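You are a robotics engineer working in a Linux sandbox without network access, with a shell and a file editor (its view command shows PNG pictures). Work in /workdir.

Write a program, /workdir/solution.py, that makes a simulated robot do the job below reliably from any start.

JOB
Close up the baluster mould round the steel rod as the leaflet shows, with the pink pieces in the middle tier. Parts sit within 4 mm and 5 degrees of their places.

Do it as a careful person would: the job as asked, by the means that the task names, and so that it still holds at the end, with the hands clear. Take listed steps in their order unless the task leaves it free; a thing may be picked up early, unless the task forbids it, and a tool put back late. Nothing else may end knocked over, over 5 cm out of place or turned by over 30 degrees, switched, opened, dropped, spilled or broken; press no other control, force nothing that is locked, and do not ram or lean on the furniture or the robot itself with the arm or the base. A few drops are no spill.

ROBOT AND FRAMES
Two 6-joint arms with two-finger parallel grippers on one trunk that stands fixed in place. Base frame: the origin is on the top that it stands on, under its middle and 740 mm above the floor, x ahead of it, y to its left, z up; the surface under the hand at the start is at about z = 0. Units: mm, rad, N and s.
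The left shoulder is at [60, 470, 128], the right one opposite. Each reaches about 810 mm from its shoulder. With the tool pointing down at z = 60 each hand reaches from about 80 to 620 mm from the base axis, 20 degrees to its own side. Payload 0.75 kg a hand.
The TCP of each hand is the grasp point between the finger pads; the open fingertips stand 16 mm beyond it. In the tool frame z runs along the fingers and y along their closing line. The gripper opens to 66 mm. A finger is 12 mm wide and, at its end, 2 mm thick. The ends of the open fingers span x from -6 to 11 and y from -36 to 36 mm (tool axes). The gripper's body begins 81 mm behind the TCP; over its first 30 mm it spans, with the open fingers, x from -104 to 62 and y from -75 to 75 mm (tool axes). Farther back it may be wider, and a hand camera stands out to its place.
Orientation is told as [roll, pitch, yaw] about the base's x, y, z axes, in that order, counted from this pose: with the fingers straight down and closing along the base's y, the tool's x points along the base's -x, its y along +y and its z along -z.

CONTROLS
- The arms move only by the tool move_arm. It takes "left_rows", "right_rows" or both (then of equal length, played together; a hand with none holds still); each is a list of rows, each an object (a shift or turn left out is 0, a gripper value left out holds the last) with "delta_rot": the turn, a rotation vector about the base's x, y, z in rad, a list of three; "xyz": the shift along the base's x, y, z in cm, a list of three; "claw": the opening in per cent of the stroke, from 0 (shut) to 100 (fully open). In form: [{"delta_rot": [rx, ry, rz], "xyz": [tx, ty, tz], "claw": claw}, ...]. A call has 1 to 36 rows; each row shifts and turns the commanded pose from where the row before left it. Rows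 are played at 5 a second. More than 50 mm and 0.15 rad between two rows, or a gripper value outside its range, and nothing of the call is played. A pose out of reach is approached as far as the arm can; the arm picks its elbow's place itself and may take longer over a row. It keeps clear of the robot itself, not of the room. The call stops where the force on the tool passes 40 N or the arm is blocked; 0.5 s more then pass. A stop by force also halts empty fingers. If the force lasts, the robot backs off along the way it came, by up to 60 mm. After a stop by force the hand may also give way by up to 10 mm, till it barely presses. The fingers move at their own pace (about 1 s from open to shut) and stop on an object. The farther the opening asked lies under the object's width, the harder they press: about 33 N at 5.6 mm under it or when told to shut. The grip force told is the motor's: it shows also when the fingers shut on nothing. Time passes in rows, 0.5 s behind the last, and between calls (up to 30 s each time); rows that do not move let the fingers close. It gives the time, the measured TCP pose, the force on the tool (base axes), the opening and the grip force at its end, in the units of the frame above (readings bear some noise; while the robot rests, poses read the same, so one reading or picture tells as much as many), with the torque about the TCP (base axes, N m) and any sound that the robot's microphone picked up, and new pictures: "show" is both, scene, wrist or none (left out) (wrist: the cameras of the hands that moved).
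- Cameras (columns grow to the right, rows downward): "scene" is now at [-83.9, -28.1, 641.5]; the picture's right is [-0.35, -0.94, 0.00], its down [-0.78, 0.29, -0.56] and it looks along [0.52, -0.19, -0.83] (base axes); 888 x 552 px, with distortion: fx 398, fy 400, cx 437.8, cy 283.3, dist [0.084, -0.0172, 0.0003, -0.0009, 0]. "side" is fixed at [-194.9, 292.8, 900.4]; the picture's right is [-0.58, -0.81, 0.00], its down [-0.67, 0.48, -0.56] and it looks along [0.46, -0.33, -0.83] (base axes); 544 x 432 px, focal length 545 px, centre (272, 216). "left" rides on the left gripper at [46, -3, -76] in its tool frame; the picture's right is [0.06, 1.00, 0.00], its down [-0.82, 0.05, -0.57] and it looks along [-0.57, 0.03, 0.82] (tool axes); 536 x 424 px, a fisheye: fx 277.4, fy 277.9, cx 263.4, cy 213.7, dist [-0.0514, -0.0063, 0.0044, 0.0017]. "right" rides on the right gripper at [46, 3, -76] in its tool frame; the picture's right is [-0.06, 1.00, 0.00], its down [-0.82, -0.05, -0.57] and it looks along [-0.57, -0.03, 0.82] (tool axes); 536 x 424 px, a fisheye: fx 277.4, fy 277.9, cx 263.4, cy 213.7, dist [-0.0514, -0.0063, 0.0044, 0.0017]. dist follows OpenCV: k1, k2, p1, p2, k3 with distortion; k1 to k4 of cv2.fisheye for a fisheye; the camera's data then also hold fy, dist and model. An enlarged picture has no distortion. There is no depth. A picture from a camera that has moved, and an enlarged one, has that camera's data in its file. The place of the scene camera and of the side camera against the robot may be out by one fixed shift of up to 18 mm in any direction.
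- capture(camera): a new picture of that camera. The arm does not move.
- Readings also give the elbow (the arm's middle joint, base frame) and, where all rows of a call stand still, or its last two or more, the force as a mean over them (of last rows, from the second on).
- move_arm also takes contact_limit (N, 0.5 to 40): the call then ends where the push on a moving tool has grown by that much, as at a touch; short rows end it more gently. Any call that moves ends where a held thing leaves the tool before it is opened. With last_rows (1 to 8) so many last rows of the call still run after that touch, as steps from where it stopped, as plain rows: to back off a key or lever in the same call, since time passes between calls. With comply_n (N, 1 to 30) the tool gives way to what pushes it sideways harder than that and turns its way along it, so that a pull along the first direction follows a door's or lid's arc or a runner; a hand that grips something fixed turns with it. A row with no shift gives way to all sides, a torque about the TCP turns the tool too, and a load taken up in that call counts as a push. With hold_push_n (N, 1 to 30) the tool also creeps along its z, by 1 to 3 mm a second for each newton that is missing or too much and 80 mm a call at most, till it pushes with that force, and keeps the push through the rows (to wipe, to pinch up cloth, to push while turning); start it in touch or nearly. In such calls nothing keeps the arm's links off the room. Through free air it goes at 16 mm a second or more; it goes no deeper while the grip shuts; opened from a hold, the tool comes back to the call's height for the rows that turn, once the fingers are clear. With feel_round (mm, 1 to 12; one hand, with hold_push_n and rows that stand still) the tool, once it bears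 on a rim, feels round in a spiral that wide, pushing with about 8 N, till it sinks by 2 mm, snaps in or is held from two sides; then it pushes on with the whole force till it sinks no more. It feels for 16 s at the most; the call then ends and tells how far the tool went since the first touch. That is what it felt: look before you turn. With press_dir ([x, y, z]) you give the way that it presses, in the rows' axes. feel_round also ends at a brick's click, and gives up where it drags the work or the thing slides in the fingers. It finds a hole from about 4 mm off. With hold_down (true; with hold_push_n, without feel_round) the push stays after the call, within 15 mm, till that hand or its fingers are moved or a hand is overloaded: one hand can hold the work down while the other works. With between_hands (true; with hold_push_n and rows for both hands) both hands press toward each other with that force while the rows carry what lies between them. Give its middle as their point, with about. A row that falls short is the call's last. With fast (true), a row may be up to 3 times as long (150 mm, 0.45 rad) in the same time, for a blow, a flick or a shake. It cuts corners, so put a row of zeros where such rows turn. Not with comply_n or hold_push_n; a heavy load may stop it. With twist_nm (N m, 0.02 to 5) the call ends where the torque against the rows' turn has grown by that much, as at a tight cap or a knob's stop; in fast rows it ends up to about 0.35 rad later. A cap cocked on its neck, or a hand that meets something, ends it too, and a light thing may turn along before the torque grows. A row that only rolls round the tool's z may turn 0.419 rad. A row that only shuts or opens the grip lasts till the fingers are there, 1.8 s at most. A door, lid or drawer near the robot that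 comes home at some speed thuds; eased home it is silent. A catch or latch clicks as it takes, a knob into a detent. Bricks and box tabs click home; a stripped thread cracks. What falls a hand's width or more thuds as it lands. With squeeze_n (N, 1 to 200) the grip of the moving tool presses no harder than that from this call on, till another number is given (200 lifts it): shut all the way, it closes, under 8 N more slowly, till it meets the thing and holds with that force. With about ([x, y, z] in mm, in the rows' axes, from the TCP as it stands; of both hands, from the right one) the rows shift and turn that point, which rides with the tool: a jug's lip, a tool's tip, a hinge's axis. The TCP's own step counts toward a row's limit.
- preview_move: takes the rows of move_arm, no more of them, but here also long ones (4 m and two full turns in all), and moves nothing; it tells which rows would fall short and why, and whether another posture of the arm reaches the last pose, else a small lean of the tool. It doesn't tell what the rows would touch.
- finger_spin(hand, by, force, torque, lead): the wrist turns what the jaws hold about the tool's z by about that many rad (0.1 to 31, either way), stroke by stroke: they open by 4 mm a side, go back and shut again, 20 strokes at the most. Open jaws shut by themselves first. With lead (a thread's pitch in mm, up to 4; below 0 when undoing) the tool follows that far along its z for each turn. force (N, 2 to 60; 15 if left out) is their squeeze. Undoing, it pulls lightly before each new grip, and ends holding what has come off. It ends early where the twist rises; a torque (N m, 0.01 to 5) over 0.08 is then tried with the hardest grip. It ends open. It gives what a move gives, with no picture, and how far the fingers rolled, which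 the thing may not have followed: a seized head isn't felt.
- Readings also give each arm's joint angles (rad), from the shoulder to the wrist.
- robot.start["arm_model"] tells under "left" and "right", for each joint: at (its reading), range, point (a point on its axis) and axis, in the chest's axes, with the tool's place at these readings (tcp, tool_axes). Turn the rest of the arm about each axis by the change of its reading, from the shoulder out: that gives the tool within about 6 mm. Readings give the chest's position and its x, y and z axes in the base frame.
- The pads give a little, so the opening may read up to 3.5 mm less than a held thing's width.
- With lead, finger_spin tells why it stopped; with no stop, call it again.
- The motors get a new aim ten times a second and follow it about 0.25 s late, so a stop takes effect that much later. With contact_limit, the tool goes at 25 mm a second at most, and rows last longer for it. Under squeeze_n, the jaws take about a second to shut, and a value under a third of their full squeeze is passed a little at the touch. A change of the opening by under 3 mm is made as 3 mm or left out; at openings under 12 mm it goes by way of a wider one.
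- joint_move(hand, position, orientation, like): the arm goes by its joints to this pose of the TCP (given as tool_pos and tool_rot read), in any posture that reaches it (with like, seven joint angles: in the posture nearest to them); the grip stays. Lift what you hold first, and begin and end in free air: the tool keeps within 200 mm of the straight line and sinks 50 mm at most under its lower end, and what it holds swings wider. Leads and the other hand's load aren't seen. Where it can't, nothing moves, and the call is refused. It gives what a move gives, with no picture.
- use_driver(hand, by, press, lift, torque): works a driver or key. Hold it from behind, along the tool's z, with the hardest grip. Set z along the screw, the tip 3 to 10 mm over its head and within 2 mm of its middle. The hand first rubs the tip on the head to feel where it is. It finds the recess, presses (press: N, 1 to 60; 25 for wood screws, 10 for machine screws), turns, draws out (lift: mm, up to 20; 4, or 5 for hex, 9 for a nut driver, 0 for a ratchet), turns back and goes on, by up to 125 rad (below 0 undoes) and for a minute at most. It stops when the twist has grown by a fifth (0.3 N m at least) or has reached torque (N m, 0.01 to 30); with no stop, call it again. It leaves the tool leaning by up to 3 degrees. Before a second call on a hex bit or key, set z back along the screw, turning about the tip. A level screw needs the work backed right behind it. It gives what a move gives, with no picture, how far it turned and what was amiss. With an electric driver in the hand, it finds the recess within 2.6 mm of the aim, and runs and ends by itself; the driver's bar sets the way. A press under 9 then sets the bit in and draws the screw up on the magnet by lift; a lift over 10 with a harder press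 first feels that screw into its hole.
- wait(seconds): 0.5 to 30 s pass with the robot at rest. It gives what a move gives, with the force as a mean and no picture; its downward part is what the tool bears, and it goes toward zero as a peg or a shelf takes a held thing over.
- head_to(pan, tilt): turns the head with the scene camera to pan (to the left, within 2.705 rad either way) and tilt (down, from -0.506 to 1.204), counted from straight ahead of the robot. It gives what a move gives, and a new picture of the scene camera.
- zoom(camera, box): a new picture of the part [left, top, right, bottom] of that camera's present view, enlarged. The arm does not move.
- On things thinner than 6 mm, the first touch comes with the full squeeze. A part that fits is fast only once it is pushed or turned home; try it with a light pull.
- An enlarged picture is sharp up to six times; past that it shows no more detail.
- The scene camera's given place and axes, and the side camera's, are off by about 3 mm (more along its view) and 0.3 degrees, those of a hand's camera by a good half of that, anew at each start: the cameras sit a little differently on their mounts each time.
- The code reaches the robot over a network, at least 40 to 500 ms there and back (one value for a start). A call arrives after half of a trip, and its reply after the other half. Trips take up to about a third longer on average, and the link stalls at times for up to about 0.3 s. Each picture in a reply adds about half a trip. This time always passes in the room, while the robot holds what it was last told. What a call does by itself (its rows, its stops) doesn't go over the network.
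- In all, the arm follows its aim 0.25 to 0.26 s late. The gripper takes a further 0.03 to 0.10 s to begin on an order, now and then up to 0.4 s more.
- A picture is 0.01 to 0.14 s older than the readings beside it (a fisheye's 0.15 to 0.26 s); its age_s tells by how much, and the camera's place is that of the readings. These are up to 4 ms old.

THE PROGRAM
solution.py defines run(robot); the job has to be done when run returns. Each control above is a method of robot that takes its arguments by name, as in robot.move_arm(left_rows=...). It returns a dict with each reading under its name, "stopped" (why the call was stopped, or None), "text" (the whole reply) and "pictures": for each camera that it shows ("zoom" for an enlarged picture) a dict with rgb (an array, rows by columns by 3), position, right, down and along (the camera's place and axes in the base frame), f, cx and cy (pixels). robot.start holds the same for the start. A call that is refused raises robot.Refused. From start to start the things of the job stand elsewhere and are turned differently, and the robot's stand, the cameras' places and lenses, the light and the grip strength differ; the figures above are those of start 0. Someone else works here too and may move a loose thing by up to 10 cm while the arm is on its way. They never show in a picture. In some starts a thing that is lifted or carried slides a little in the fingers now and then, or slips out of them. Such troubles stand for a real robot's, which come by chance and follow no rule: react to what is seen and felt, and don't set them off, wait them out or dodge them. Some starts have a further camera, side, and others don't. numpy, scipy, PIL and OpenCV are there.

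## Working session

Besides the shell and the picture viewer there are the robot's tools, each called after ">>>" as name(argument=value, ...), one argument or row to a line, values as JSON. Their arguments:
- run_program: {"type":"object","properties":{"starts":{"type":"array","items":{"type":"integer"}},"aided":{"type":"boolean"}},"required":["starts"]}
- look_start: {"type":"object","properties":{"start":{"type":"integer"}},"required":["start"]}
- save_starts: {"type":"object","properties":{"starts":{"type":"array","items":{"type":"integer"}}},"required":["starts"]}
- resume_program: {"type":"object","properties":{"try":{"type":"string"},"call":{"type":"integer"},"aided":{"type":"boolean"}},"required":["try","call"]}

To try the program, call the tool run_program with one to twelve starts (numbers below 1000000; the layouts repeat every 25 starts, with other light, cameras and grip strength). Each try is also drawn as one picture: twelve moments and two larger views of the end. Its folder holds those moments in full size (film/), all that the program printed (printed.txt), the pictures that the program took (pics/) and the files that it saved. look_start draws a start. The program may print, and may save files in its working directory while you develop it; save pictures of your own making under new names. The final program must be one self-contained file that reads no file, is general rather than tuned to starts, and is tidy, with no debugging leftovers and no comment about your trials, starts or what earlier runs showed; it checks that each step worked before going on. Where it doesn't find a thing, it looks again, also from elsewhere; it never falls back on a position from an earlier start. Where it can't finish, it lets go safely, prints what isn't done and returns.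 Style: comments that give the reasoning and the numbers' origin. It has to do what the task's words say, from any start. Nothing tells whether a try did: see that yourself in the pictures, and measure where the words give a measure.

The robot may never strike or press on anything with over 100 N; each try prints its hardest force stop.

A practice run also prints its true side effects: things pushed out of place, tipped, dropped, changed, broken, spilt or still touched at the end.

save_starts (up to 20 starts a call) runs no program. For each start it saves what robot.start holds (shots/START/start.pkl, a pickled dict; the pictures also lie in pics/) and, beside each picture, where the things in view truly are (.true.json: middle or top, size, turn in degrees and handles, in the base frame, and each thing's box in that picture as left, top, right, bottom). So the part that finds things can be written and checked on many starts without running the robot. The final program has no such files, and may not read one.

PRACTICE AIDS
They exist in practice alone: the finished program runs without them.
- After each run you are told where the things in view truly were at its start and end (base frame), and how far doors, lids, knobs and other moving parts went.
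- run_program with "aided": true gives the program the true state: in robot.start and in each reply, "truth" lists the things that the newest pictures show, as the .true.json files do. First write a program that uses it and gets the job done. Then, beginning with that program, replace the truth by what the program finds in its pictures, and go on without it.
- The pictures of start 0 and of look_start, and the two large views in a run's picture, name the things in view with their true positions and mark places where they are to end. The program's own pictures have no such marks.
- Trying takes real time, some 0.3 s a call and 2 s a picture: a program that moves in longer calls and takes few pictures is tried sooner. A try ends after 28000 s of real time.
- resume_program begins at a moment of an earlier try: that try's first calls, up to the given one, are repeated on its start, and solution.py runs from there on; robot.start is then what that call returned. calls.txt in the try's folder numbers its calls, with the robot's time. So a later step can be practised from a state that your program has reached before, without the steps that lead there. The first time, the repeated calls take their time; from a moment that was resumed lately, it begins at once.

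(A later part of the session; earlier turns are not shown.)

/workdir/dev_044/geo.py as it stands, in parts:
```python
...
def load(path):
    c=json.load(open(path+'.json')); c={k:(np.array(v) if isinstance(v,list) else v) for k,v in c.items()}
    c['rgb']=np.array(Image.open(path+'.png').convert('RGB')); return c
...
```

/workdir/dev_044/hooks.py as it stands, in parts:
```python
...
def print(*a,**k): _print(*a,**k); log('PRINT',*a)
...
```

```bash
cd /workdir && ls runs | tail -30; ls runs/045_start229 | head; cat runs/045_start229/printed.txt; grep -n "" runs/045_start229/calls.txt | tail -70 | cut -c1-160; cat dev/hooks.py
```

```text
042_start84
042_start95
043_start207
043_start51
043_start84
043_start95
044_start212
044_start213
044_start214
044_start215
044_start216
044_start217
044_start218
044_start219
044_start220
044_start221
044_start222
044_start223
045_start224
045_start225
045_start226
045_start227
045_start228
045_start229
045_start230
045_start231
045_start232
045_start233
045_start234
045_start235
calls.txt
film
film.png
pics
printed.txt
solution.py
setback: the spout isn't where it should be
setback: the spout isn't where it should be
setback: the spout isn't where it should be
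setback: the spout isn't where it should be
setback: the spout isn't where it should be
setback: the spout isn't where it should be
setback: the spout isn't where it should be
setback: the spout isn't where it should be
not done: spout
485:485 972.4 s zoom
486:486 972.8 s zoom
487:487 973.3 s zoom
488:488 973.7 s capture
489:489 975.2 s preview_move
490:490 978.9 s preview_move
491:491 985.7 s move_arm
492:492 986.7 s move_arm
493:493 987.0 s zoom
494:494 995.5 s move_arm
495:495 995.8 s zoom
496:496 996.2 s zoom
497:497 996.6 s zoom
498:498 997.0 s capture
499:499 998.1 s preview_move
500:500 1000.8 s preview_move
501:501 1007.0 s move_arm
502:502 1008.1 s move_arm
503:503 1008.5 s zoom
504:504 1017.1 s move_arm
505:505 1017.4 s zoom
506:506 1017.8 s zoom
507:507 1018.3 s zoom
508:508 1018.7 s capture
509:509 1019.8 s preview_move
510:510 1022.6 s preview_move
511:511 1029.0 s move_arm
512:512 1030.0 s move_arm
513:513 1030.3 s zoom
514:514 1039.2 s move_arm
515:515 1039.5 s zoom
516:516 1040.0 s zoom
517:517 1040.4 s zoom
518:518 1040.8 s capture
519:519 1042.1 s preview_move
520:520 1045.2 s preview_move
521:521 1051.6 s move_arm
522:522 1052.5 s move_arm
523:523 1052.9 s zoom
524:524 1060.9 s move_arm
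525:525 1061.2 s zoom
526:526 1061.6 s zoom
527:527 1062.0 s zoom
528:528 1062.4 s capture
529:529 1063.9 s preview_move
530:530 1067.0 s preview_move
531:531 1073.7 s move_arm
532:532 1074.7 s move_arm
533:533 1075.0 s zoom
534:534 1083.7 s move_arm
535:535 1084.0 s zoom
536:536 1084.5 s zoom
537:537 1084.9 s zoom
538:538 1085.3 s capture
539:539 1086.4 s preview_move
540:540 1089.9 s preview_move
541:541 1096.2 s move_arm
542:542 1097.1 s move_arm
543:543 1097.5 s zoom
544:544 1106.3 s move_arm
545:545 1106.6 s zoom
546:546 1107.1 s zoom
547:547 1107.5 s zoom
548:548 1108.0 s capture
549:549 1109.3 s preview_move
550:550 1112.7 s preview_move
551:551 1119.1 s move_arm
552:552 1120.0 s move_arm
553:553 1120.3 s zoom
554:554 1129.7 s move_arm


# ---- development hooks
from PIL import Image
import warnings; warnings.simplefilter('ignore')
import time as _time, pickle, traceback
_REC=open('rec.pkl','wb')
np.set_printoptions(precision=1,suppress=True,linewidth=200)
def ps(T): return f"{T[:3,3]} r{np.degrees(Rotation.from_matrix(T[:3,:3]).as_euler('ZYX')[::-1])}"
def dd(A,B): return between(A,B)*[1,1,1,57.3,57.3,57.3]
_LOG=open('log.txt','w'); _N=[0]; _J=[None]; _S={'settles':[],'fit':None,'plan':None,'fits':None}
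def log(*a): _print(f"[{_N[0]} t{max(a_.reply['time_s'] for a_ in _J[0].arms):.0f}]" if _J[0] else '',*a,file=_LOG,flush=True)
_print=print
def print(*a,**k): _print(*a,**k); log('PRINT',*a)
def overlay(view,items,others):
    im=view.rgb.copy()
    for shape,T in items:
        e=Edges(view,shape,T,[o for o in others+items if o[1] is not T],apply(T,shape.middle))
        if not len(e.pixels): continue
        off,st=e.peaks(4); ok=(st*np.exp(-.5*off**2)).max(1)>0.4
        for p,o in zip(e.pixels,ok): cv2.circle(im,tuple(np.round(p*16).astype(int)),9,(0,255,0) if o else (255,0,0),-1,cv2.LINE_AA,4)
    return im
def wrapm(cls,name):
    def deco(f):
        old=getattr(cls,name); setattr(cls,name,lambda self,*a,**k: f(old,self,*a,**k))
    return deco
_T0=_time.time(); CAP=4500
class Capped(Exception): pass
class Counting:
    def __init__(s,r): s._r=r; s.start=r.start; s.Refused=r.Refused
    def __getattr__(s,n):
        f=getattr(s._r,n)
        def g(**k):
            if _time.time()-_T0>CAP: raise Capped()
            _N[0]+=1; r=f(**k)
            if n in('move_arm','wait'): pickle.dump((_N[0],n,k,{a:b for a,b in r.items() if a not in('pictures',)},[a.command for a in _J[0].arms]),_REC); _REC.flush()
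            if r.get('sound'): log('SOUND',r['sound'])
            return r
        return g
SHAPES=dict(WHITE=WHITE,PINK=PINK,FRAME=FRAME,PLATE=PLATE,BASE=BASE,SPOUT=SPOUT,ROD=ROD,HOLDER=HOLDER,LEAFLET=LEAFLET)
class _P(pickle.Pickler):
    def persistent_id(s,o):
        if isinstance(o,Counting): return 'robot'
        if isinstance(o,Shape): return next(k for k,v in SHAPES.items() if v is o)
def _flat(o): return {k:v for k,v in o.__dict__.items()}
def checkpoint(job,extra=None):
    """state as plain data"""
    nm=lambda p:(p.name,next(k for k,v in SHAPES.items() if v is p.shape),p.T)
    strip=lambda pic:{k:(v[:,:,:]*0 if k=='rgb' else v) for k,v in pic.items()}
    d=dict(n=_N[0],lists={k:[nm(p) for p in getattr(job,k)] for k in('others','loose','stack')},extra=extra,
           head=dict(frame=job.head.frame,home=job.head.home,angles=job.head.angles,grey=job.head.grey,picture=strip(job.head.picture),first=strip(job.head.first)),
           arms=[dict(fr=_flat(a.friction),chain=_flat(a.chain),load=job.loose.index(a.load) if a.load else None,own={k:({x:y for x,y in v.items() if x!='pictures'} if k=='reply' else v) for k,v in a.__dict__.items() if k not in('robot','chain','friction','load')}) for a in job.arms])
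    import gzip; pickle.dump(d,gzip.open(f'cp{_N[0]:04d}.gz','wb',1))
def restore(robot,path):
    import gzip; d=pickle.load(gzip.open(path)); job=object.__new__(Job); r=Counting(robot); _N[0]=d['n']
    def mk(c,a): o=object.__new__(c); o.__dict__.update(a); return o
    job.head=mk(Head,dict(d['head'],robot=r)); job.arms=[mk(Arm,dict(a['own'],robot=r,chain=mk(Chain,a['chain']),friction=mk(Friction,a['fr']))) for a in d['arms']]
    for k,v in d['lists'].items(): setattr(job,k,[Part(n,SHAPES[s],T) for n,s,T in v])
    for a,x in zip(job.arms,d['arms']): a.load=None if x['load'] is None else job.loose[x['load']]
    job.plan=None; _J[0]=job; return job,d['extra']
@wrapm(Job,'__init__')
def _(old,self,robot): old(self,Counting(robot)); _J[0]=self
@wrapm(Job,'take_stock')
def _(old,self,*a):
    try: old(self,*a)
    finally: log('STOCK',' | '.join(f"{t.name} {t.T[:3,3]} {np.degrees(yaw_of(t.T)):.0f}"+(f" TILT {t.T[2,:3]}" if tilt_of(t.T)>2 and t.shape is not LEAFLET else '') for t in self.others+self.loose+self.stack[:1]))
@wrapm(Job,'choose')
def _(old,self,step,failed):
    checkpoint(self); t0=_time.process_time(); r=old(self,step,failed); log(f'  choose {_time.process_time()-t0:.1f}s'); return r
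@wrapm(Job,'rehearse')
def _(old,self,plan):
    r=old(self,plan)
    if r<2: log('  REHEARSE',r,plan.part.name,plan.arm.side,f'{plan.cost:.1f}',plan.grasp[:3,3])
    return r
@wrapm(Job,'trace')
def _(old,self,part):
    old(self,part); log('TRACE',part.name,'stack' if part in self.stack else 'loose' if part in self.loose else 'lost',ps(part.T))
@wrapm(Job,'still_there')
def _(old,self,part):
    _S['fits']=None; r=old(self,part); f=_S['fits']
    if f and (not r or f[0].support<0.68): log('  there?',part.name,r,f'{f[0].support:.2f}/{f[0].count}')
    return r
_refine=refine
def refine(*a,**k): r=_refine(*a,**k); _S['fits']=r[1]; return r
@wrapm(Job,'settle')
def _(old,self,arm,wrist,scene,free,marks,*a):
    r=old(self,arm,wrist,scene,free,marks,*a); _S['settles'].append((r,wrist,scene,list(free),list(marks),_S['fits'],arm.true,{t:t.T for t in self.things})); return r
def _sight(old,self,arm,*a,**k):
    _S['settles']=[]; t0=_time.process_time(); part=a[0] if isinstance(a[0],Part) else arm.load
    try: return old(self,arm,*a,**k)
    finally:
      if _S['settles']:
        (merit,own,found,hand),wrist,scene,free,marks,fits,before,poses=max(_S['settles'],key=lambda s:s[0][0]); T=found[part]; cpu=_time.process_time()-t0
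        B=lambda ts:[(t.shape,found.get(t,poses[t])) for t in ts]
        a=overlay(scene,B(free),B([t for t in poses if t not in free])+arm.bodies(hand,arm.opening))
        b=overlay(wrist.moved(hand@inv(before)),B(free+marks),B([t for t in poses if t not in free+marks])+[(Hand(arm.opening,()),hand)])
        o=np.zeros((max(a.shape[0],b.shape[0]),a.shape[1]+b.shape[1],3),np.uint8); o[:a.shape[0],:a.shape[1]]=a; o[:b.shape[0],a.shape[1]:]=b
        Image.fromarray(o).save(f'o{_N[0]:04d}.jpg',quality=85)
        p=_S['plan']; F=_S['fit']; extra=''
        if arm.load:
            extra=f"in{dd(p.grasp,inv(T)@hand)}"
            if F is not None:
                S=F.seat()@F.turn; f=corners(part.shape).mean(0); extra+=f" OFF{apply(T,f)-apply(S,f)}{dd(S,T)[3:]}"+''.join(f" n{(found[t]-poses[t])[:2,3]}" for t in free[1:])
        elif F is not None: S=F.seat()@p.turn; f=corners(part.shape).mean(0); extra=f'REST{apply(T,f)-apply(S,f)}{dd(S,T)[3:]}'
        elif p is not None: extra=f"off{dd(T@p.grasp,hand)} moved{dd(poses[part],T)[[0,1,5]]}"
        log(f"  see x{len(_S['settles'])} {cpu:.1f}s m{merit:.2f}",' '.join(f'{f.support*100:.0f}/{f.count}' for f in fits),'dh',dd(before,hand),extra)
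wrapm(Job,'sight_loose')(_sight); wrapm(Job,'sight_held')(_sight)
@wrapm(Arm,'move')
def _(old,self,true,*a,**k):
    n=_N[0]; r=old(self,true,*a,**k); log('  move',_N[0]-n,np.round(self.miss(true,k.get('point',(0,0,16))),1)); return r
@wrapm(Arm,'wriggle')
def _(old,self,true,sway,point):
    r=old(self,true,sway,point); F=_S['fit']; S=F.seat()@F.turn; f=apply(S,corners(F.shape).mean(0))
    log(f'  wrig {sway:.1f} aim',apply(true,point)-f,'got',apply(self.true,point)-f,dd(true,self.true)[3:],'F',np.round(self.reply[self.side+'_ft_force'])); return r
@wrapm(Arm,'grip')
def _(old,self,*a,**k): old(self,*a,**k); log('  grip',self.opening)
@wrapm(Job,'travel')
def _(old,self,arm,goal,*a,**k):
    old(self,arm,goal,*a,**k); log('  travel',arm.side,'miss',dd(arm.chain.forward(goal),arm.read)[:3],'q',np.round(arm.q,2).tolist())
@wrapm(Job,'pick')
def _(old,self,plan):
    _S['plan']=plan; _S['fit']=None; G=plan.grasp
    log('PICK' if plan.step else f'SHIFT to {ps(plan.seat)}',plan.part.name,plan.arm.side,f"lean{np.degrees(np.arccos(-G[2,2])):.0f}{'u' if G[2,0]>0 else 'd'} cost{plan.cost:.1f}",ps(plan.start),'entry',plan.entry); old(self,plan)
@wrapm(Fitting,'carry_out')
def _(old,self):
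    p=self.plan; job=self.job; _S['fit']=self; _S['plan']=p
    checkpoint(job,dict(arm=job.arms.index(p.arm),part=job.loose.index(p.part),rest=(p.grasp,p.start,p.seat,p.turn,p.entry))); log('PLACE',self.step.name)
    try: old(self)
    finally: _S['fit']=None
    f=corners(self.shape).mean(0); S=job.seat(self.step)@p.turn
    log('PLACED',self.step.name,apply(p.part.T,f)-apply(S,f),dd(S,p.part.T)[3:])
_search=search
def search(view,shape,guess,*a):
    r=_search(view,shape,guess,*a)
    if _S.get('finding'): log('   cand',shape.colour,ps(guess),'->',f'{r[0].support:.2f}/{r[0].count}',ps(r[0].T))
    return r
@wrapm(Job,'find')
def _(old,self,*a,**k):
    _S['finding']=True
    try: return old(self,*a,**k)
    finally: _S['finding']=False
_run=run
def run(robot):
    t0=_time.time()
    try: _run(robot)
    except Capped: pass
    except Exception as e: log(traceback.format_exc()); _print('CRASH',repr(e)[:200])
    finally: print('left',len(_J[0].steps_left),'calls',_N[0],'real',round(_time.time()-t0),'cpu',round(_time.process_time()))
```

```bash
cd /workdir && cat dev/b_shapes.py | sed -n 1,227p; cat dev/t7.py dev/t8.py dev/tools.py; cat /tmp/m.py
```

```text
# ----------------------------------------------------------------------------- shapes
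def ring(radius, z, start=0.0, end=2 * np.pi):
    angle = np.linspace(start, end, 40)
    return np.c_[radius * np.cos(angle), radius * np.sin(angle), np.full(40, z)]


def outline(corners, z):
    """The sides of a closed polygon at height z."""
    points = [(x, y, z) for x, y in corners]
    return list(zip(points, points[1:] + points[:1]))


def oblong(a, b):
    return [(a, b), (-a, b), (-a, -b), (a, -b)]


def prism(corners, low, high):
    return outline(corners, low) + outline(corners, high) + [((x, y, low), (x, y, high)) for x, y in corners]


def in_box(P, a, b, low, high):
    return (abs(P[..., 0]) < a) & (abs(P[..., 1]) < b) & (P[..., 2] > low) & (P[..., 2] < high)


def radius_of(P):
    return np.hypot(P[..., 0], P[..., 1])


def lattice(low, high, pitch):
    axes = [np.linspace(a, b, int((b - a) / pitch) + 2) for a, b in zip(low, high)]
    return np.stack(np.meshgrid(*axes), -1).reshape(-1, 3)


def box_points(low, high, pitch):
    grid = lattice(low, high, pitch)
    return grid[np.any((grid == low) | (grid == high), 1)]


class Shape:
    """A part as the cameras see it: points on its sharp edges and a test for what is solid.

    `cones` lists round walls as (r_low, z_low, r_high, z_high): their outline depends on the view.
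    """

    def __init__(self, colour, lines, solid, cones=(), pitch=2.5, boxes=None):
        self.colour, self.solid, self.cones = colour, solid, cones
        points, tangents = [], []
        for line in lines:
            line = np.asarray(line, float)
            steps = np.diff(line, axis=0)
            run = np.r_[0, np.cumsum(np.linalg.norm(steps, axis=1))]
            count = max(1, int(run[-1] / pitch))
            at = (np.arange(count) + 0.5) * run[-1] / count
            points.append(np.stack([np.interp(at, run, line[:, k]) for k in range(3)], 1))
            tangents.append(steps[np.searchsorted(run, at) - 1])
        self.points = np.concatenate(points)
        self.tangents = np.concatenate(tangents)
        self.tangents /= np.linalg.norm(self.tangents, axis=1, keepdims=True)
        self.low, self.high = self.points.min(0), self.points.max(0)
        self.middle = (self.low + self.high) / 2
        self.reach = np.linalg.norm(self.points - self.middle, axis=1).max()
        grid = lattice(self.low + 0.5, self.high - 0.5, 3.5)
        self.filling = grid[solid(grid)]
        self.boxes = boxes or [(self.low, self.high)]

    def edges(self, eye):
        """Edge points and their directions for a camera at `eye`, all in the part's frame."""
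        points, tangents = [self.points], [self.tangents]
        for r0, z0, r1, z1 in self.cones:
            # A ray grazes a cone where the wall's normal is square to it.
            grazing = (r0 + (r1 - r0) / (z1 - z0) * (eye[2] - z0)) / max(radius_of(eye), 1e-6)
            if abs(grazing) < 1:
                for side in (1, -1):
                    angle = np.arctan2(eye[1], eye[0]) + side * np.arccos(grazing)
                    out = np.array([np.cos(angle), np.sin(angle), 0])
                    low, run = out * r0 + UP * z0, out * (r1 - r0) + UP * (z1 - z0)
                    share = np.arange(1, norm(run), 2.0) / norm(run)
                    points.append(low + share[:, None] * run)
                    tangents.append(np.tile(run / norm(run), (len(share), 1)))
        return np.concatenate(points), np.concatenate(tangents)


# The sizes below are the parts' own, from fitting their edges to enlarged pictures. a and b are half the length
# and width, H the height; sa, sb and h size a spigot, pa and pb the pocket for it, L and w a lug, ch a chamfer.
def half_shape(colour, waist, a=50.03, b=43.87, sa=46.04, sb=39.86, h=8, H=50, ch=1.5, mouth=25.82, lip=4):
    """Half a tier. Origin: the cavity's axis at the foot; the parting face is y = 0, the back at +y."""
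    def cavity(z):
        return mouth + (waist - mouth) * np.sin(np.pi * np.clip((z - lip) / (H - 2 * lip), 0, 1))

    def open_outline(x, y, z):
        return [((x, 0, z), (x, y, z)), ((x, y, z), (-x, y, z)), ((-x, y, z), (-x, 0, z))]

    lines = []
    for face, edge, shoulder in ((0, ch, h), (H, H - ch, H - h)):
        lines += open_outline(sa - ch, sb - ch, face) + open_outline(sa, sb, edge)
        lines += open_outline(sa, sb, shoulder) + open_outline(a, b, shoulder) + [ring(mouth, face, 0, np.pi)]
        for s in (1, -1):
            lines += [((s * mouth, 0, face), (s * (sa - ch), 0, face)), ((s * sa, 0, shoulder), (s * a, 0, shoulder))]
            lines += [((s * sa, y, edge), (s * sa, y, shoulder)) for y in (0, sb)]
    z = np.linspace(lip, H - lip, 23)
    for s in (1, -1):
        lines += [((s * a, y, h), (s * a, y, H - h)) for y in (0, b)] + [np.c_[s * cavity(z), 0 * z, z]]

    def solid(P):
        inset = np.clip(abs(P[..., 2] - H / 2) - (H / 2 - ch), 0, None)
        block = in_box(P, a, b, h, H - h) | in_box(P, sa - inset, sb - inset, 0, H)
        return block & (P[..., 1] > 0) & (radius_of(P) > cavity(P[..., 2]))

    return Shape(colour, lines, solid)


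def lugged_outline(a, b, L, w):
    side = [(a, -b), (a, -w), (L, -w), (L, w), (a, w), (a, b)]
    return side + [(-x, -y) for x, y in side]


def lugged_boxes(a, b, L, w, H):
    return [((-a, -b, 0), (a, b, H)), ((-L, -w, 0), (L, w, H))]


def frame_shape(a=56.74, b=50.75, L=81.75, w=10.8, H=14.4, pa=46.97, pb=40.93):
    def solid(P):
        return (in_box(P, a, b, 0, H) | in_box(P, L, w, 0, H)) & ~in_box(P, pa, pb, -1, H + 1)

    lines = prism(lugged_outline(a, b, L, w), 0, H) + prism(oblong(pa, pb), 0, H)
    return Shape("blue", lines, solid, boxes=lugged_boxes(a, b, L, w, H))


def plate_shape(a=56.75, b=50.74, L=81.8, w=10.85, H=19.43, hole=15.85, recess=8.7):
    def solid(P):
        body = (in_box(P, a, b, 0, H) | in_box(P, L, w, 0, H)) & (radius_of(P) > hole)
        return body & ~in_box(P, 47, 41, -1, recess)

    lines = prism(lugged_outline(a, b, L, w), 0, H) + [ring(hole, H), ring(hole, recess)]
    return Shape("green", lines, solid, boxes=lugged_boxes(a, b, L, w, H))


def base_shape(a=65.77, b=59.78, low=8.2, H=36.8, pa=47.02, pb=40.93, floor=30, hole=4.4):
    def solid(P):
        return in_box(P, a, b, 0, H) & ~in_box(P, pa, pb, floor, H + 1)

    lines = prism(oblong(a, b), low, H) + prism(oblong(pa, pb), floor, H) + [ring(hole, floor)]
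    foot_plate = ((-a - 20, -b - 20, 0), (a + 20, b + 20, low))
    return Shape("yellow", lines, solid, boxes=[((-a, -b, 0), (a, b, H)), foot_plate])


def spout_shape(top=26, H=38, foot=23, neck=10, inner=22.9, bore=12.3, ledge=12.1, plug=15):
    def solid(P):
        r, z = radius_of(P), P[..., 2]
        outer = np.where(z > neck, foot + (top - foot) * (z - neck) / (H - neck), plug)
        return (z > 0) & (z < H) & (r < outer) & (r > np.where(z > ledge, outer - (top - inner), bore))

    lines = [ring(top, H), ring(inner, H), ring(foot, neck), ring(bore, ledge), ring(plug, 0)]
    return Shape("orange", lines, solid, cones=[(foot, neck, top, H)], pitch=2)


def rod_shape(r=4, H=190, ch=1.3):
    def solid(P):
        to_end = H / 2 - abs(P[..., 2] - H / 2)
        return (radius_of(P) < np.minimum(r, r - ch + to_end) - 0.1) & (to_end > 0)

    lines = [ring(r - ch, 0), ring(r, ch), ring(r, H - ch), ring(r - ch, H)]
    return Shape("steel", lines, solid, cones=[(r, ch, r, H - ch)], pitch=1)


def holder_shape(a=29.75, H=35.7):
    return Shape("brown", prism(oblong(a, a), 0, H), lambda P: in_box(P, a, a, 0, H))


def leaflet_shape(a=210, H=297):
    """An A3 sheet. Origin: the middle of its foot; it stands leaning back."""
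    return Shape("paper", prism(oblong(a, 1), 0, H), lambda P: in_box(P, a, 1, 0, H), boxes=[((-a, -1, 0), (a, 80, H))])


class Hand:
    """The gripper as a solid in the tool frame, measured on pictures of it. The tips are at z = 16."""

    middle, reach = np.array([0.0, 0.0, -100.0]), 150.0
    RAIL = ((-24, -75, -100), (24, 75, -74))
    WRIST = ((-30, -32, -230), (30, 32, -100))
    CAMERA = ((24, -14, -94), (62, 14, -72))
    MOUNT = ((-110, -24, -137), (-55, 24, -86))
    BRACKET = ((-55, -12, -125), (-24, 12, -98))

    def __init__(self, opening, boxes=(RAIL, WRIST, CAMERA, MOUNT, BRACKET)):
        self.opening, self.boxes = opening, boxes

    def finger(self, back):
        """Half width, inner and outer face of a finger, `back` mm behind its tip."""
        half = self.opening / 2
        return np.minimum(5.5 + 0.34 * back, 29), half + 0.1 * back, half + 2 + np.minimum(0.45 * back, 24)

    def solid(self, P):
        back = 16 - P[..., 2]
        width, inner, outer = self.finger(back)
        across = abs(P[..., 1])
        hit = (back > -1) & (back < 92) & (abs(P[..., 0]) < width + 1) & (across > inner - 1) & (across < outer + 1)
        for low, high in self.boxes:
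            hit |= np.all((P > low) & (P < high), -1)
        return hit

    def finger_points(self):
        back = np.arange(0, 92, 7.0)
        width, inner, outer = self.finger(back)
        rib = 5.5 + 0.1 * back  # the outer side is only a rib
        return np.concatenate([np.c_[a * x, s * y, 16 - back]
                               for a in (-1, 0, 1) for s in (-1, 1) for x, y in ((width, inner), (rib, outer))])

    def body_points(self):
        return np.concatenate([box_points(low, high, 16) for low, high in self.boxes])


class Forearm:
    """What the forearm hides: a bar along z, from the wrist to the elbow."""

    middle, reach = np.array([0.0, 0.0, 140.0]), 180.0

    @staticmethod
    def solid(P):
        return radius_of(P) < 36


WHITE, PINK = half_shape("white", 17), half_shape("pink", 34)
FRAME, PLATE, BASE, SPOUT = frame_shape(), plate_shape(), base_shape(), spout_shape()
ROD, HOLDER, LEAFLET = rod_shape(), holder_shape(), leaflet_shape()



# rod only: repeated releases from a low and a high grip, with the truth beside the measure
_TR=[None]
_g=Counting.__getattr__
def _ga(s,n):
    f=_g(s,n)
    def g(**k):
        r=f(**k); t=r.get('truth')
        if t:
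            for x in (t['things'] if isinstance(t,dict) else t):
                if x['name']=='steel rod': _TR[0]=(x['centre'],x['tilt'])
        return r
    return g
Counting.__getattr__=_ga
def stand_rod(self):
    arm=self.arm; base=self.job.stack[0].T; low=self.plan
    tips=apply(low.grasp,(0,0,16))[2]; high=low._replace(grasp=shifted(low.grasp,UP*(165-tips)))
    out=[]
    for k,plan in enumerate([low]*4+[high]*4):
        if not arm.load:
            if k==4:
                arm.move(self.part.T@plan.grasp,1.5,pace=10); self.look_after(); arm.move(self.part.T@plan.grasp,1.5,pace=10)
            arm.take(plan); self.look()
        self.true_up(); held=tilt_of(self.part.T); tt=_TR[0]
        arm.let_go(20); self.look_after()
        c,t=_TR[0]; off=np.array(c[:2])-np.round(base[:2,3]/50 if 0 else [50*round((base[0,3]-20)/50)+20,50*round(base[1,3]/50)])
        out.append(f"{'LH'[k//4]} {held:.1f}/{tt[1]}>{tilt_of(self.part.T):.1f}/{t}({off[0]:.0f},{off[1]:.0f})")
    _print(arm.side,' | '.join(out)); raise Capped()
Fitting.stand_rod=stand_rod

# rod only: repeated releases from a low and a high grip, with the truth beside the measure
_TR=[None]
_g=Counting.__getattr__
def _ga(s,n):
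    f=_g(s,n)
    def g(**k):
        r=f(**k); t=r.get('truth')
        if t:
            for x in (t['things'] if isinstance(t,dict) else t):
                if x['name']=='steel rod': _TR[0]=(x['centre'],x['tilt'])
        return r
    return g
Counting.__getattr__=_ga
def stand_rod(self):
    arm=self.arm; base=self.job.stack[0].T; plan=self.plan
    out=[]
    for k in range(12):
        mode='EFG'[k%3]
        if not arm.load:
            arm.take(plan); self.look()
        self.true_up(); held=tilt_of(self.part.T); w=arm.opening
        if mode=='F': arm.send([{},{}],arm.command,squeeze_n=3); arm.follow(arm.line(shifted(arm.true,UP*-3),3),learn=False)
        arm.play([arm.led(arm.q,0)]*2); arm.load=None
        arm.send([{}]*8,arm.command,squeeze_n=1 if mode in 'EF' else 2)
        w2=arm.opening
        w3=arm.opening
        arm.send([{'claw':claw(26)},{}],arm.command,**({} if mode in 'EF' else dict(squeeze_n=200))); arm.send([{}],arm.command,squeeze_n=200)
        self.look_after()
        c,t=_TR[0]; off=np.array(c[:2])-[50*round((base[0,3]-20)/50)+20,50*round(base[1,3]/50)]
        out.append(f"{mode} {held:.1f}>{tilt_of(self.part.T):.1f}/{t}"+(f"({off[0]:.0f},{off[1]:.0f})" if t else '')+(f" w{w},{w2},{w3}" if k==0 else ''))
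    _print(arm.side,np.round(arm.true[:2,1],1),' | '.join(out)); raise Capped()
Fitting.stand_rod=stand_rod
import sys,json,glob,time
from PIL import Image
for f in sorted(glob.glob('/workdir/dev/[a-z]_*.py')): exec(compile(open(f).read(),f,'exec'))
np.set_printoptions(precision=2,suppress=True,linewidth=200)
def load(path):
    c=json.load(open(path+'.json')); c={k:(np.array(v) if isinstance(v,list) else v) for k,v in c.items()}
    c['rgb']=np.array(Image.open(path+'.png').convert('RGB')); return c
def draw(view,items,others=(),k=1,gamma=1.0):
    im=(255*(view.rgb/255.)**gamma).astype(np.uint8)
    im=cv2.resize(im,None,fx=k,fy=k,interpolation=cv2.INTER_CUBIC)
    for shape,T in items:
        e=Edges(view,shape,T,[o for o in list(others)+list(items) if o[1] is not T],apply(T,shape.middle))
        if not len(e.pixels): continue
        off,st=e.peaks(4); ok=(st*np.exp(-.5*off**2)).max(1)>0.4
        for p,o in zip(e.pixels,ok): cv2.circle(im,tuple(np.round(((p+.5)*k-.5)*16).astype(int)),16,(0,255,0) if o else (255,0,0),-1,cv2.LINE_AA,4)
    return im
def sheet(ims,path,cols=2,scale=1):
    h=max(i.shape[0] for i in ims); w=max(i.shape[1] for i in ims); rows=(len(ims)+cols-1)//cols
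    o=np.zeros((h*rows,w*cols,3),np.uint8)
    for k,i in enumerate(ims): o[h*(k//cols):h*(k//cols)+i.shape[0],w*(k%cols):w*(k%cols)+i.shape[1]]=i
    if scale!=1: o=cv2.resize(o,None,fx=scale,fy=scale,interpolation=cv2.INTER_AREA)
    Image.fromarray(o).save(path)
def ps(T): return f"{T[:3,3]} rot{np.degrees(Rotation.from_matrix(T[:3,:3]).as_euler('ZYX')[::-1])}"
exec(open('/workdir/dev/tools.py').read())
import os
run=sys.argv[1]; ims=[]
for n in sys.argv[2:]:
    f=glob.glob(f'{run}/pics/{int(n):03d}_*.png')[0]
    im=np.array(Image.open(f).convert('RGB')); im=(255*(im/255.)**0.75).astype(np.uint8)
    im=cv2.resize(im,None,fx=424/im.shape[0],fy=424/im.shape[0],interpolation=cv2.INTER_AREA)
    cv2.putText(im,os.path.basename(f),(4,16),0,0.55,(255,255,0)); ims.append(im)
sheet(ims,'/workdir/v/a.png',cols=2)
```

```bash
cd /workdir && cat runs/045_start233/printed.txt; ls runs/045_start233/pics | grep png | awk -F_ '$1>=440' | tr '\n' ' '
```

```text
setback: it left the fingers
the mould is closed
440_zoom.png 441_zoom.png 442_zoom.png 443_zoom.png 444_zoom.png 445_scene.png 446_zoom.png 450_left.png 451_zoom.png 453_left.png 454_zoom.png 456_left.png 457_zoom.png 460_left.png 461_zoom.png 464_left.png 465_zoom.png 467_left.png 468_zoom.png 474_zoom.png 475_zoom.png 476_zoom.png 477_zoom.png 478_zoom.png 479_scene.png 480_zoom.png 481_zoom.png 482_zoom.png 486_left.png 487_zoom.png 489_left.png 490_zoom.png 492_left.png 493_zoom.png 496_left.png 497_zoom.png 499_left.png 500_zoom.png 504_left.png 505_zoom.png 510_left.png 511_zoom.png 515_left.png 516_zoom.png 517_zoom.png 518_zoom.png 524_right.png 525_zoom.png 527_right.png 528_zoom.png 532_right.png 533_zoom.png 536_right.png 537_zoom.png 539_right.png 540_zoom.png 543_right.png 544_zoom.png 549_right.png 550_zoom.png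 552_right.png 553_zoom.png 555_right.png 556_zoom.png 558_right.png 559_zoom.png 563_right.png 564_zoom.png 565_zoom.png 569_right.png 570_zoom.png 572_right.png 573_zoom.png 575_right.png 576_zoom.png 580_right.png 581_zoom.png 583_right.png 584_zoom.png 589_right.png 590_zoom.png 594_right.png 595_zoom.png 597_right.png 598_zoom.png 602_right.png 603_zoom.png 606_zoom.png 607_zoom.png 608_scene.png 
```

```bash
cd /workdir && python3 /tmp/m.py runs/045_start233 446 480 505 516
```

```text
(no output)
```

View /workdir/v/a.png

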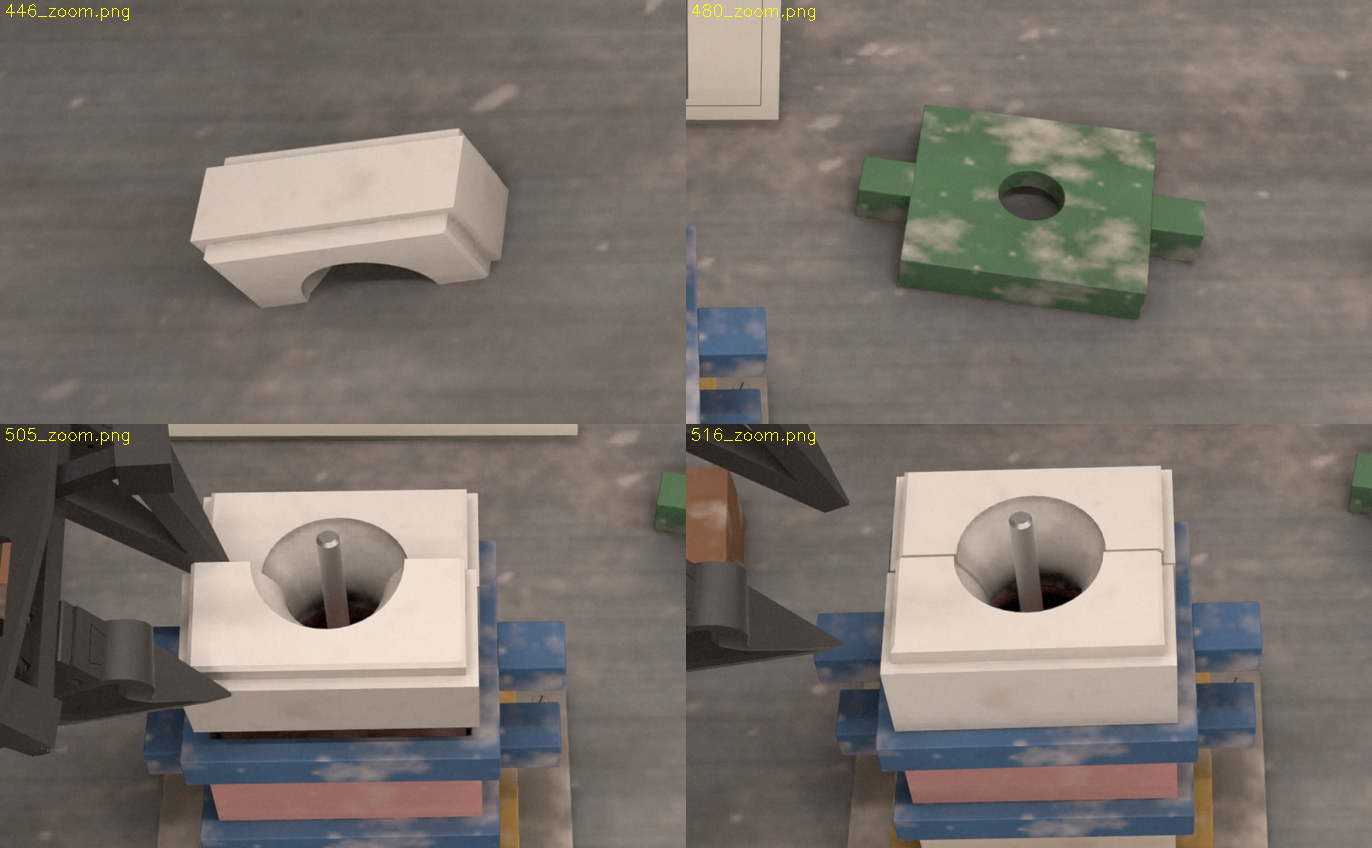

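```bash
cd /workdir && cat dev/ed.txt; cat dev/d_kin.py; cat build.sh; python3 - <<'E'
import json,glob
print(json.load(open('runs/045_start229/pics/604_right.json')))
E
sed -n 440,484p runs/045_start229/calls.txt | tr '\n' ';'; ls runs/045_start229/pics | grep png | tail -12
```

```text
class Ed:
    def __init__(s,p): s.p='/workdir/dev/'+p; s.s=open(s.p).read()
    def rep(s,a,b):
        assert s.s.count(a)==1,(s.s.count(a),a); s.s=s.s.replace(a,b); s.save()
    def span(s,a,b,new):
        i=s.s.index(a); j=s.s.index(b,i) if b else len(s.s); s.s=s.s[:i]+new+s.s[j:]; s.save()
    def save(s): open(s.p,'w').write(s.s)
# ----------------------------------------------------------------------------- arms
FINGERS_DOWN = np.diag([-1.0, 1.0, -1.0])


class Chain:
    """An arm's kinematics: waist, shoulder, elbow and a wrist whose three axes meet. Sizes from robot.start.

    All angles are zero with the arm straight up; the wrist is kept bent the way it is at the start.
    """

    def __init__(self, start, side):
        model = start["arm_model"][side]
        chest = pose(start["chest position"], np.array(start["chest axes"]).T)
        live = np.linalg.norm(model["axis"], axis=1) > 0.5  # the third of the seven joints is a dummy
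        _, self.shoulder, elbow, _, wrist, _ = apply(chest, np.array(model["point"])[live])
        tool = chest @ pose(model["tcp"], Rotation.from_matrix(np.array(model["tool_axes"]).T).as_matrix())
        self.upper, self.fore, self.hand = norm(elbow - self.shoulder), norm(wrist - elbow), norm(tool[:3, 3] - wrist)
        zero = (self.inverse(tool) - np.array(model["at"])[live]) * [0, 1, 1, 0, 1, 0]
        self.limits = np.array(model["range"])[live] + zero[:, None]

    def links(self, q):
        """The elbow's and the wrist's places."""
        out = np.array([np.cos(q[0]), np.sin(q[0]), 0])
        elbow = self.shoulder + self.upper * (out * np.sin(q[1]) + UP * np.cos(q[1]))
        return elbow, elbow + self.fore * (out * np.sin(q[1] + q[2]) + UP * np.cos(q[1] + q[2]))

    def forward(self, q):
        R = (Rotation.from_euler("ZY", (q[0], q[1] + q[2])) * Rotation.from_euler("ZYZ", q[3:])).as_matrix()
        return pose(self.links(q)[1] + self.hand * R[:, 2], R)

    def inverse(self, T, near=np.zeros(6)):
        """Joint angles for a pose, within half a turn of `near`. Too far a pose gives the stretched arm."""
        to_wrist = T[:3, 3] - self.hand * T[:3, 2] - self.shoulder
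        cosine = (to_wrist @ to_wrist - self.upper ** 2 - self.fore ** 2) / (2 * self.upper * self.fore)
        bend = np.arccos(np.clip(cosine, -1, 1))
        lean = (np.arctan2(radius_of(to_wrist), to_wrist[2])
                - np.arctan2(self.fore * np.sin(bend), self.upper + self.fore * np.cos(bend)))
        heading = np.arctan2(to_wrist[1], to_wrist[0])
        W = Rotation.from_euler("ZY", (heading, lean + bend)).as_matrix().T @ T[:3, :3]
        wrist = np.arctan2(W[1, 2], W[0, 2]), np.arccos(np.clip(W[2, 2], -1, 1)), np.arctan2(W[2, 1], -W[2, 0])
        return near + wrap(np.r_[heading, lean, bend, wrist] - near)

    def swaying(self, q, point):
        """Joint steps that shift a point of the tool frame by 1 mm along x and y, with little turn or lift.

        Shoulder and elbow are left out: their friction swallows small steps.
        """
        nimble = np.eye(6)[[0, 3, 4, 5]]
        here, *there = (self.forward(q + 1e-4 * step) @ pose(point) for step in [0, *nimble])
        motion = np.array([between(here, T) for T in there]).T / 1e-4 * np.array([1, 1, 0.15, 20, 20, 60])[:, None]
        return np.linalg.pinv(motion)[:, :2].T @ nimble

    def slack(self, q):
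        """How far (rad) a posture is from a joint's stop, a straight elbow or wrist, or the wrist over the waist.

        Near the last three, small steps of the tool take large steps of the joints.
        """
        over_waist = radius_of(self.links(q)[1] - self.shoulder) / 200 - 0.4
        stops = min((q - self.limits[:, 0]).min(), (self.limits[:, 1] - q).min())
        return min(stops, q[2] - 0.25, q[4] - 0.15, over_waist)


#!/bin/sh
# build.sh [extra dev files]: with no arguments, the clean program
cd /workdir; cat dev/[a-z]_*.py "$@" > solution.py; python3 -c "import ast;ast.parse(open('solution.py').read())"; wc -l solution.py
{'position': [476.0, -36.2, 178.0], 'right': [1.0, 0.0, -0.0054], 'down': [0.0008, -0.9888, 0.1493], 'along': [-0.0054, -0.1494, -0.9888], 'f': 277.4, 'cx': 263.4, 'cy': 213.7, 'fy': 277.9, 'dist': [-0.0514, -0.0063, 0.0044, 0.0017], 'model': 'fisheye', 'age_s': 0.195}
440 873.7 s move_arm;441 874.0 s zoom;442 876.4 s move_arm;443 878.0 s move_arm;444 879.0 s move_arm;445 879.3 s zoom;446 881.1 s move_arm;447 882.8 s move_arm;448 884.3 s move_arm;449 886.9 s move_arm;450 887.8 s move_arm;451 888.2 s zoom;452 898.9 s move_arm;453 899.9 s move_arm;454 900.2 s zoom;455 904.1 s move_arm;456 906.3 s move_arm;457 907.2 s move_arm;458 907.6 s zoom;459 912.9 s move_arm;460 917.9 s move_arm;461 922.9 s move_arm;462 923.8 s move_arm;463 924.2 s zoom;464 927.8 s move_arm;465 928.8 s move_arm;466 929.1 s zoom;467 932.7 s move_arm;468 933.6 s move_arm;469 934.0 s zoom;470 938.0 s move_arm;471 939.0 s move_arm;472 939.4 s zoom;473 942.6 s move_arm;474 944.0 s move_arm;475 947.2 s move_arm;476 948.1 s move_arm;477 948.5 s zoom;478 949.1 s zoom;479 952.2 s preview_move;480 955.4 s preview_move;481 962.6 s move_arm;482 963.5 s move_arm;483 963.9 s zoom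;484 972.1 s move_arm;587_zoom.png
588_zoom.png
589_zoom.png
590_scene.png
594_right.png
595_zoom.png
597_zoom.png
598_zoom.png
599_zoom.png
600_scene.png
604_right.png
605_zoom.png
```

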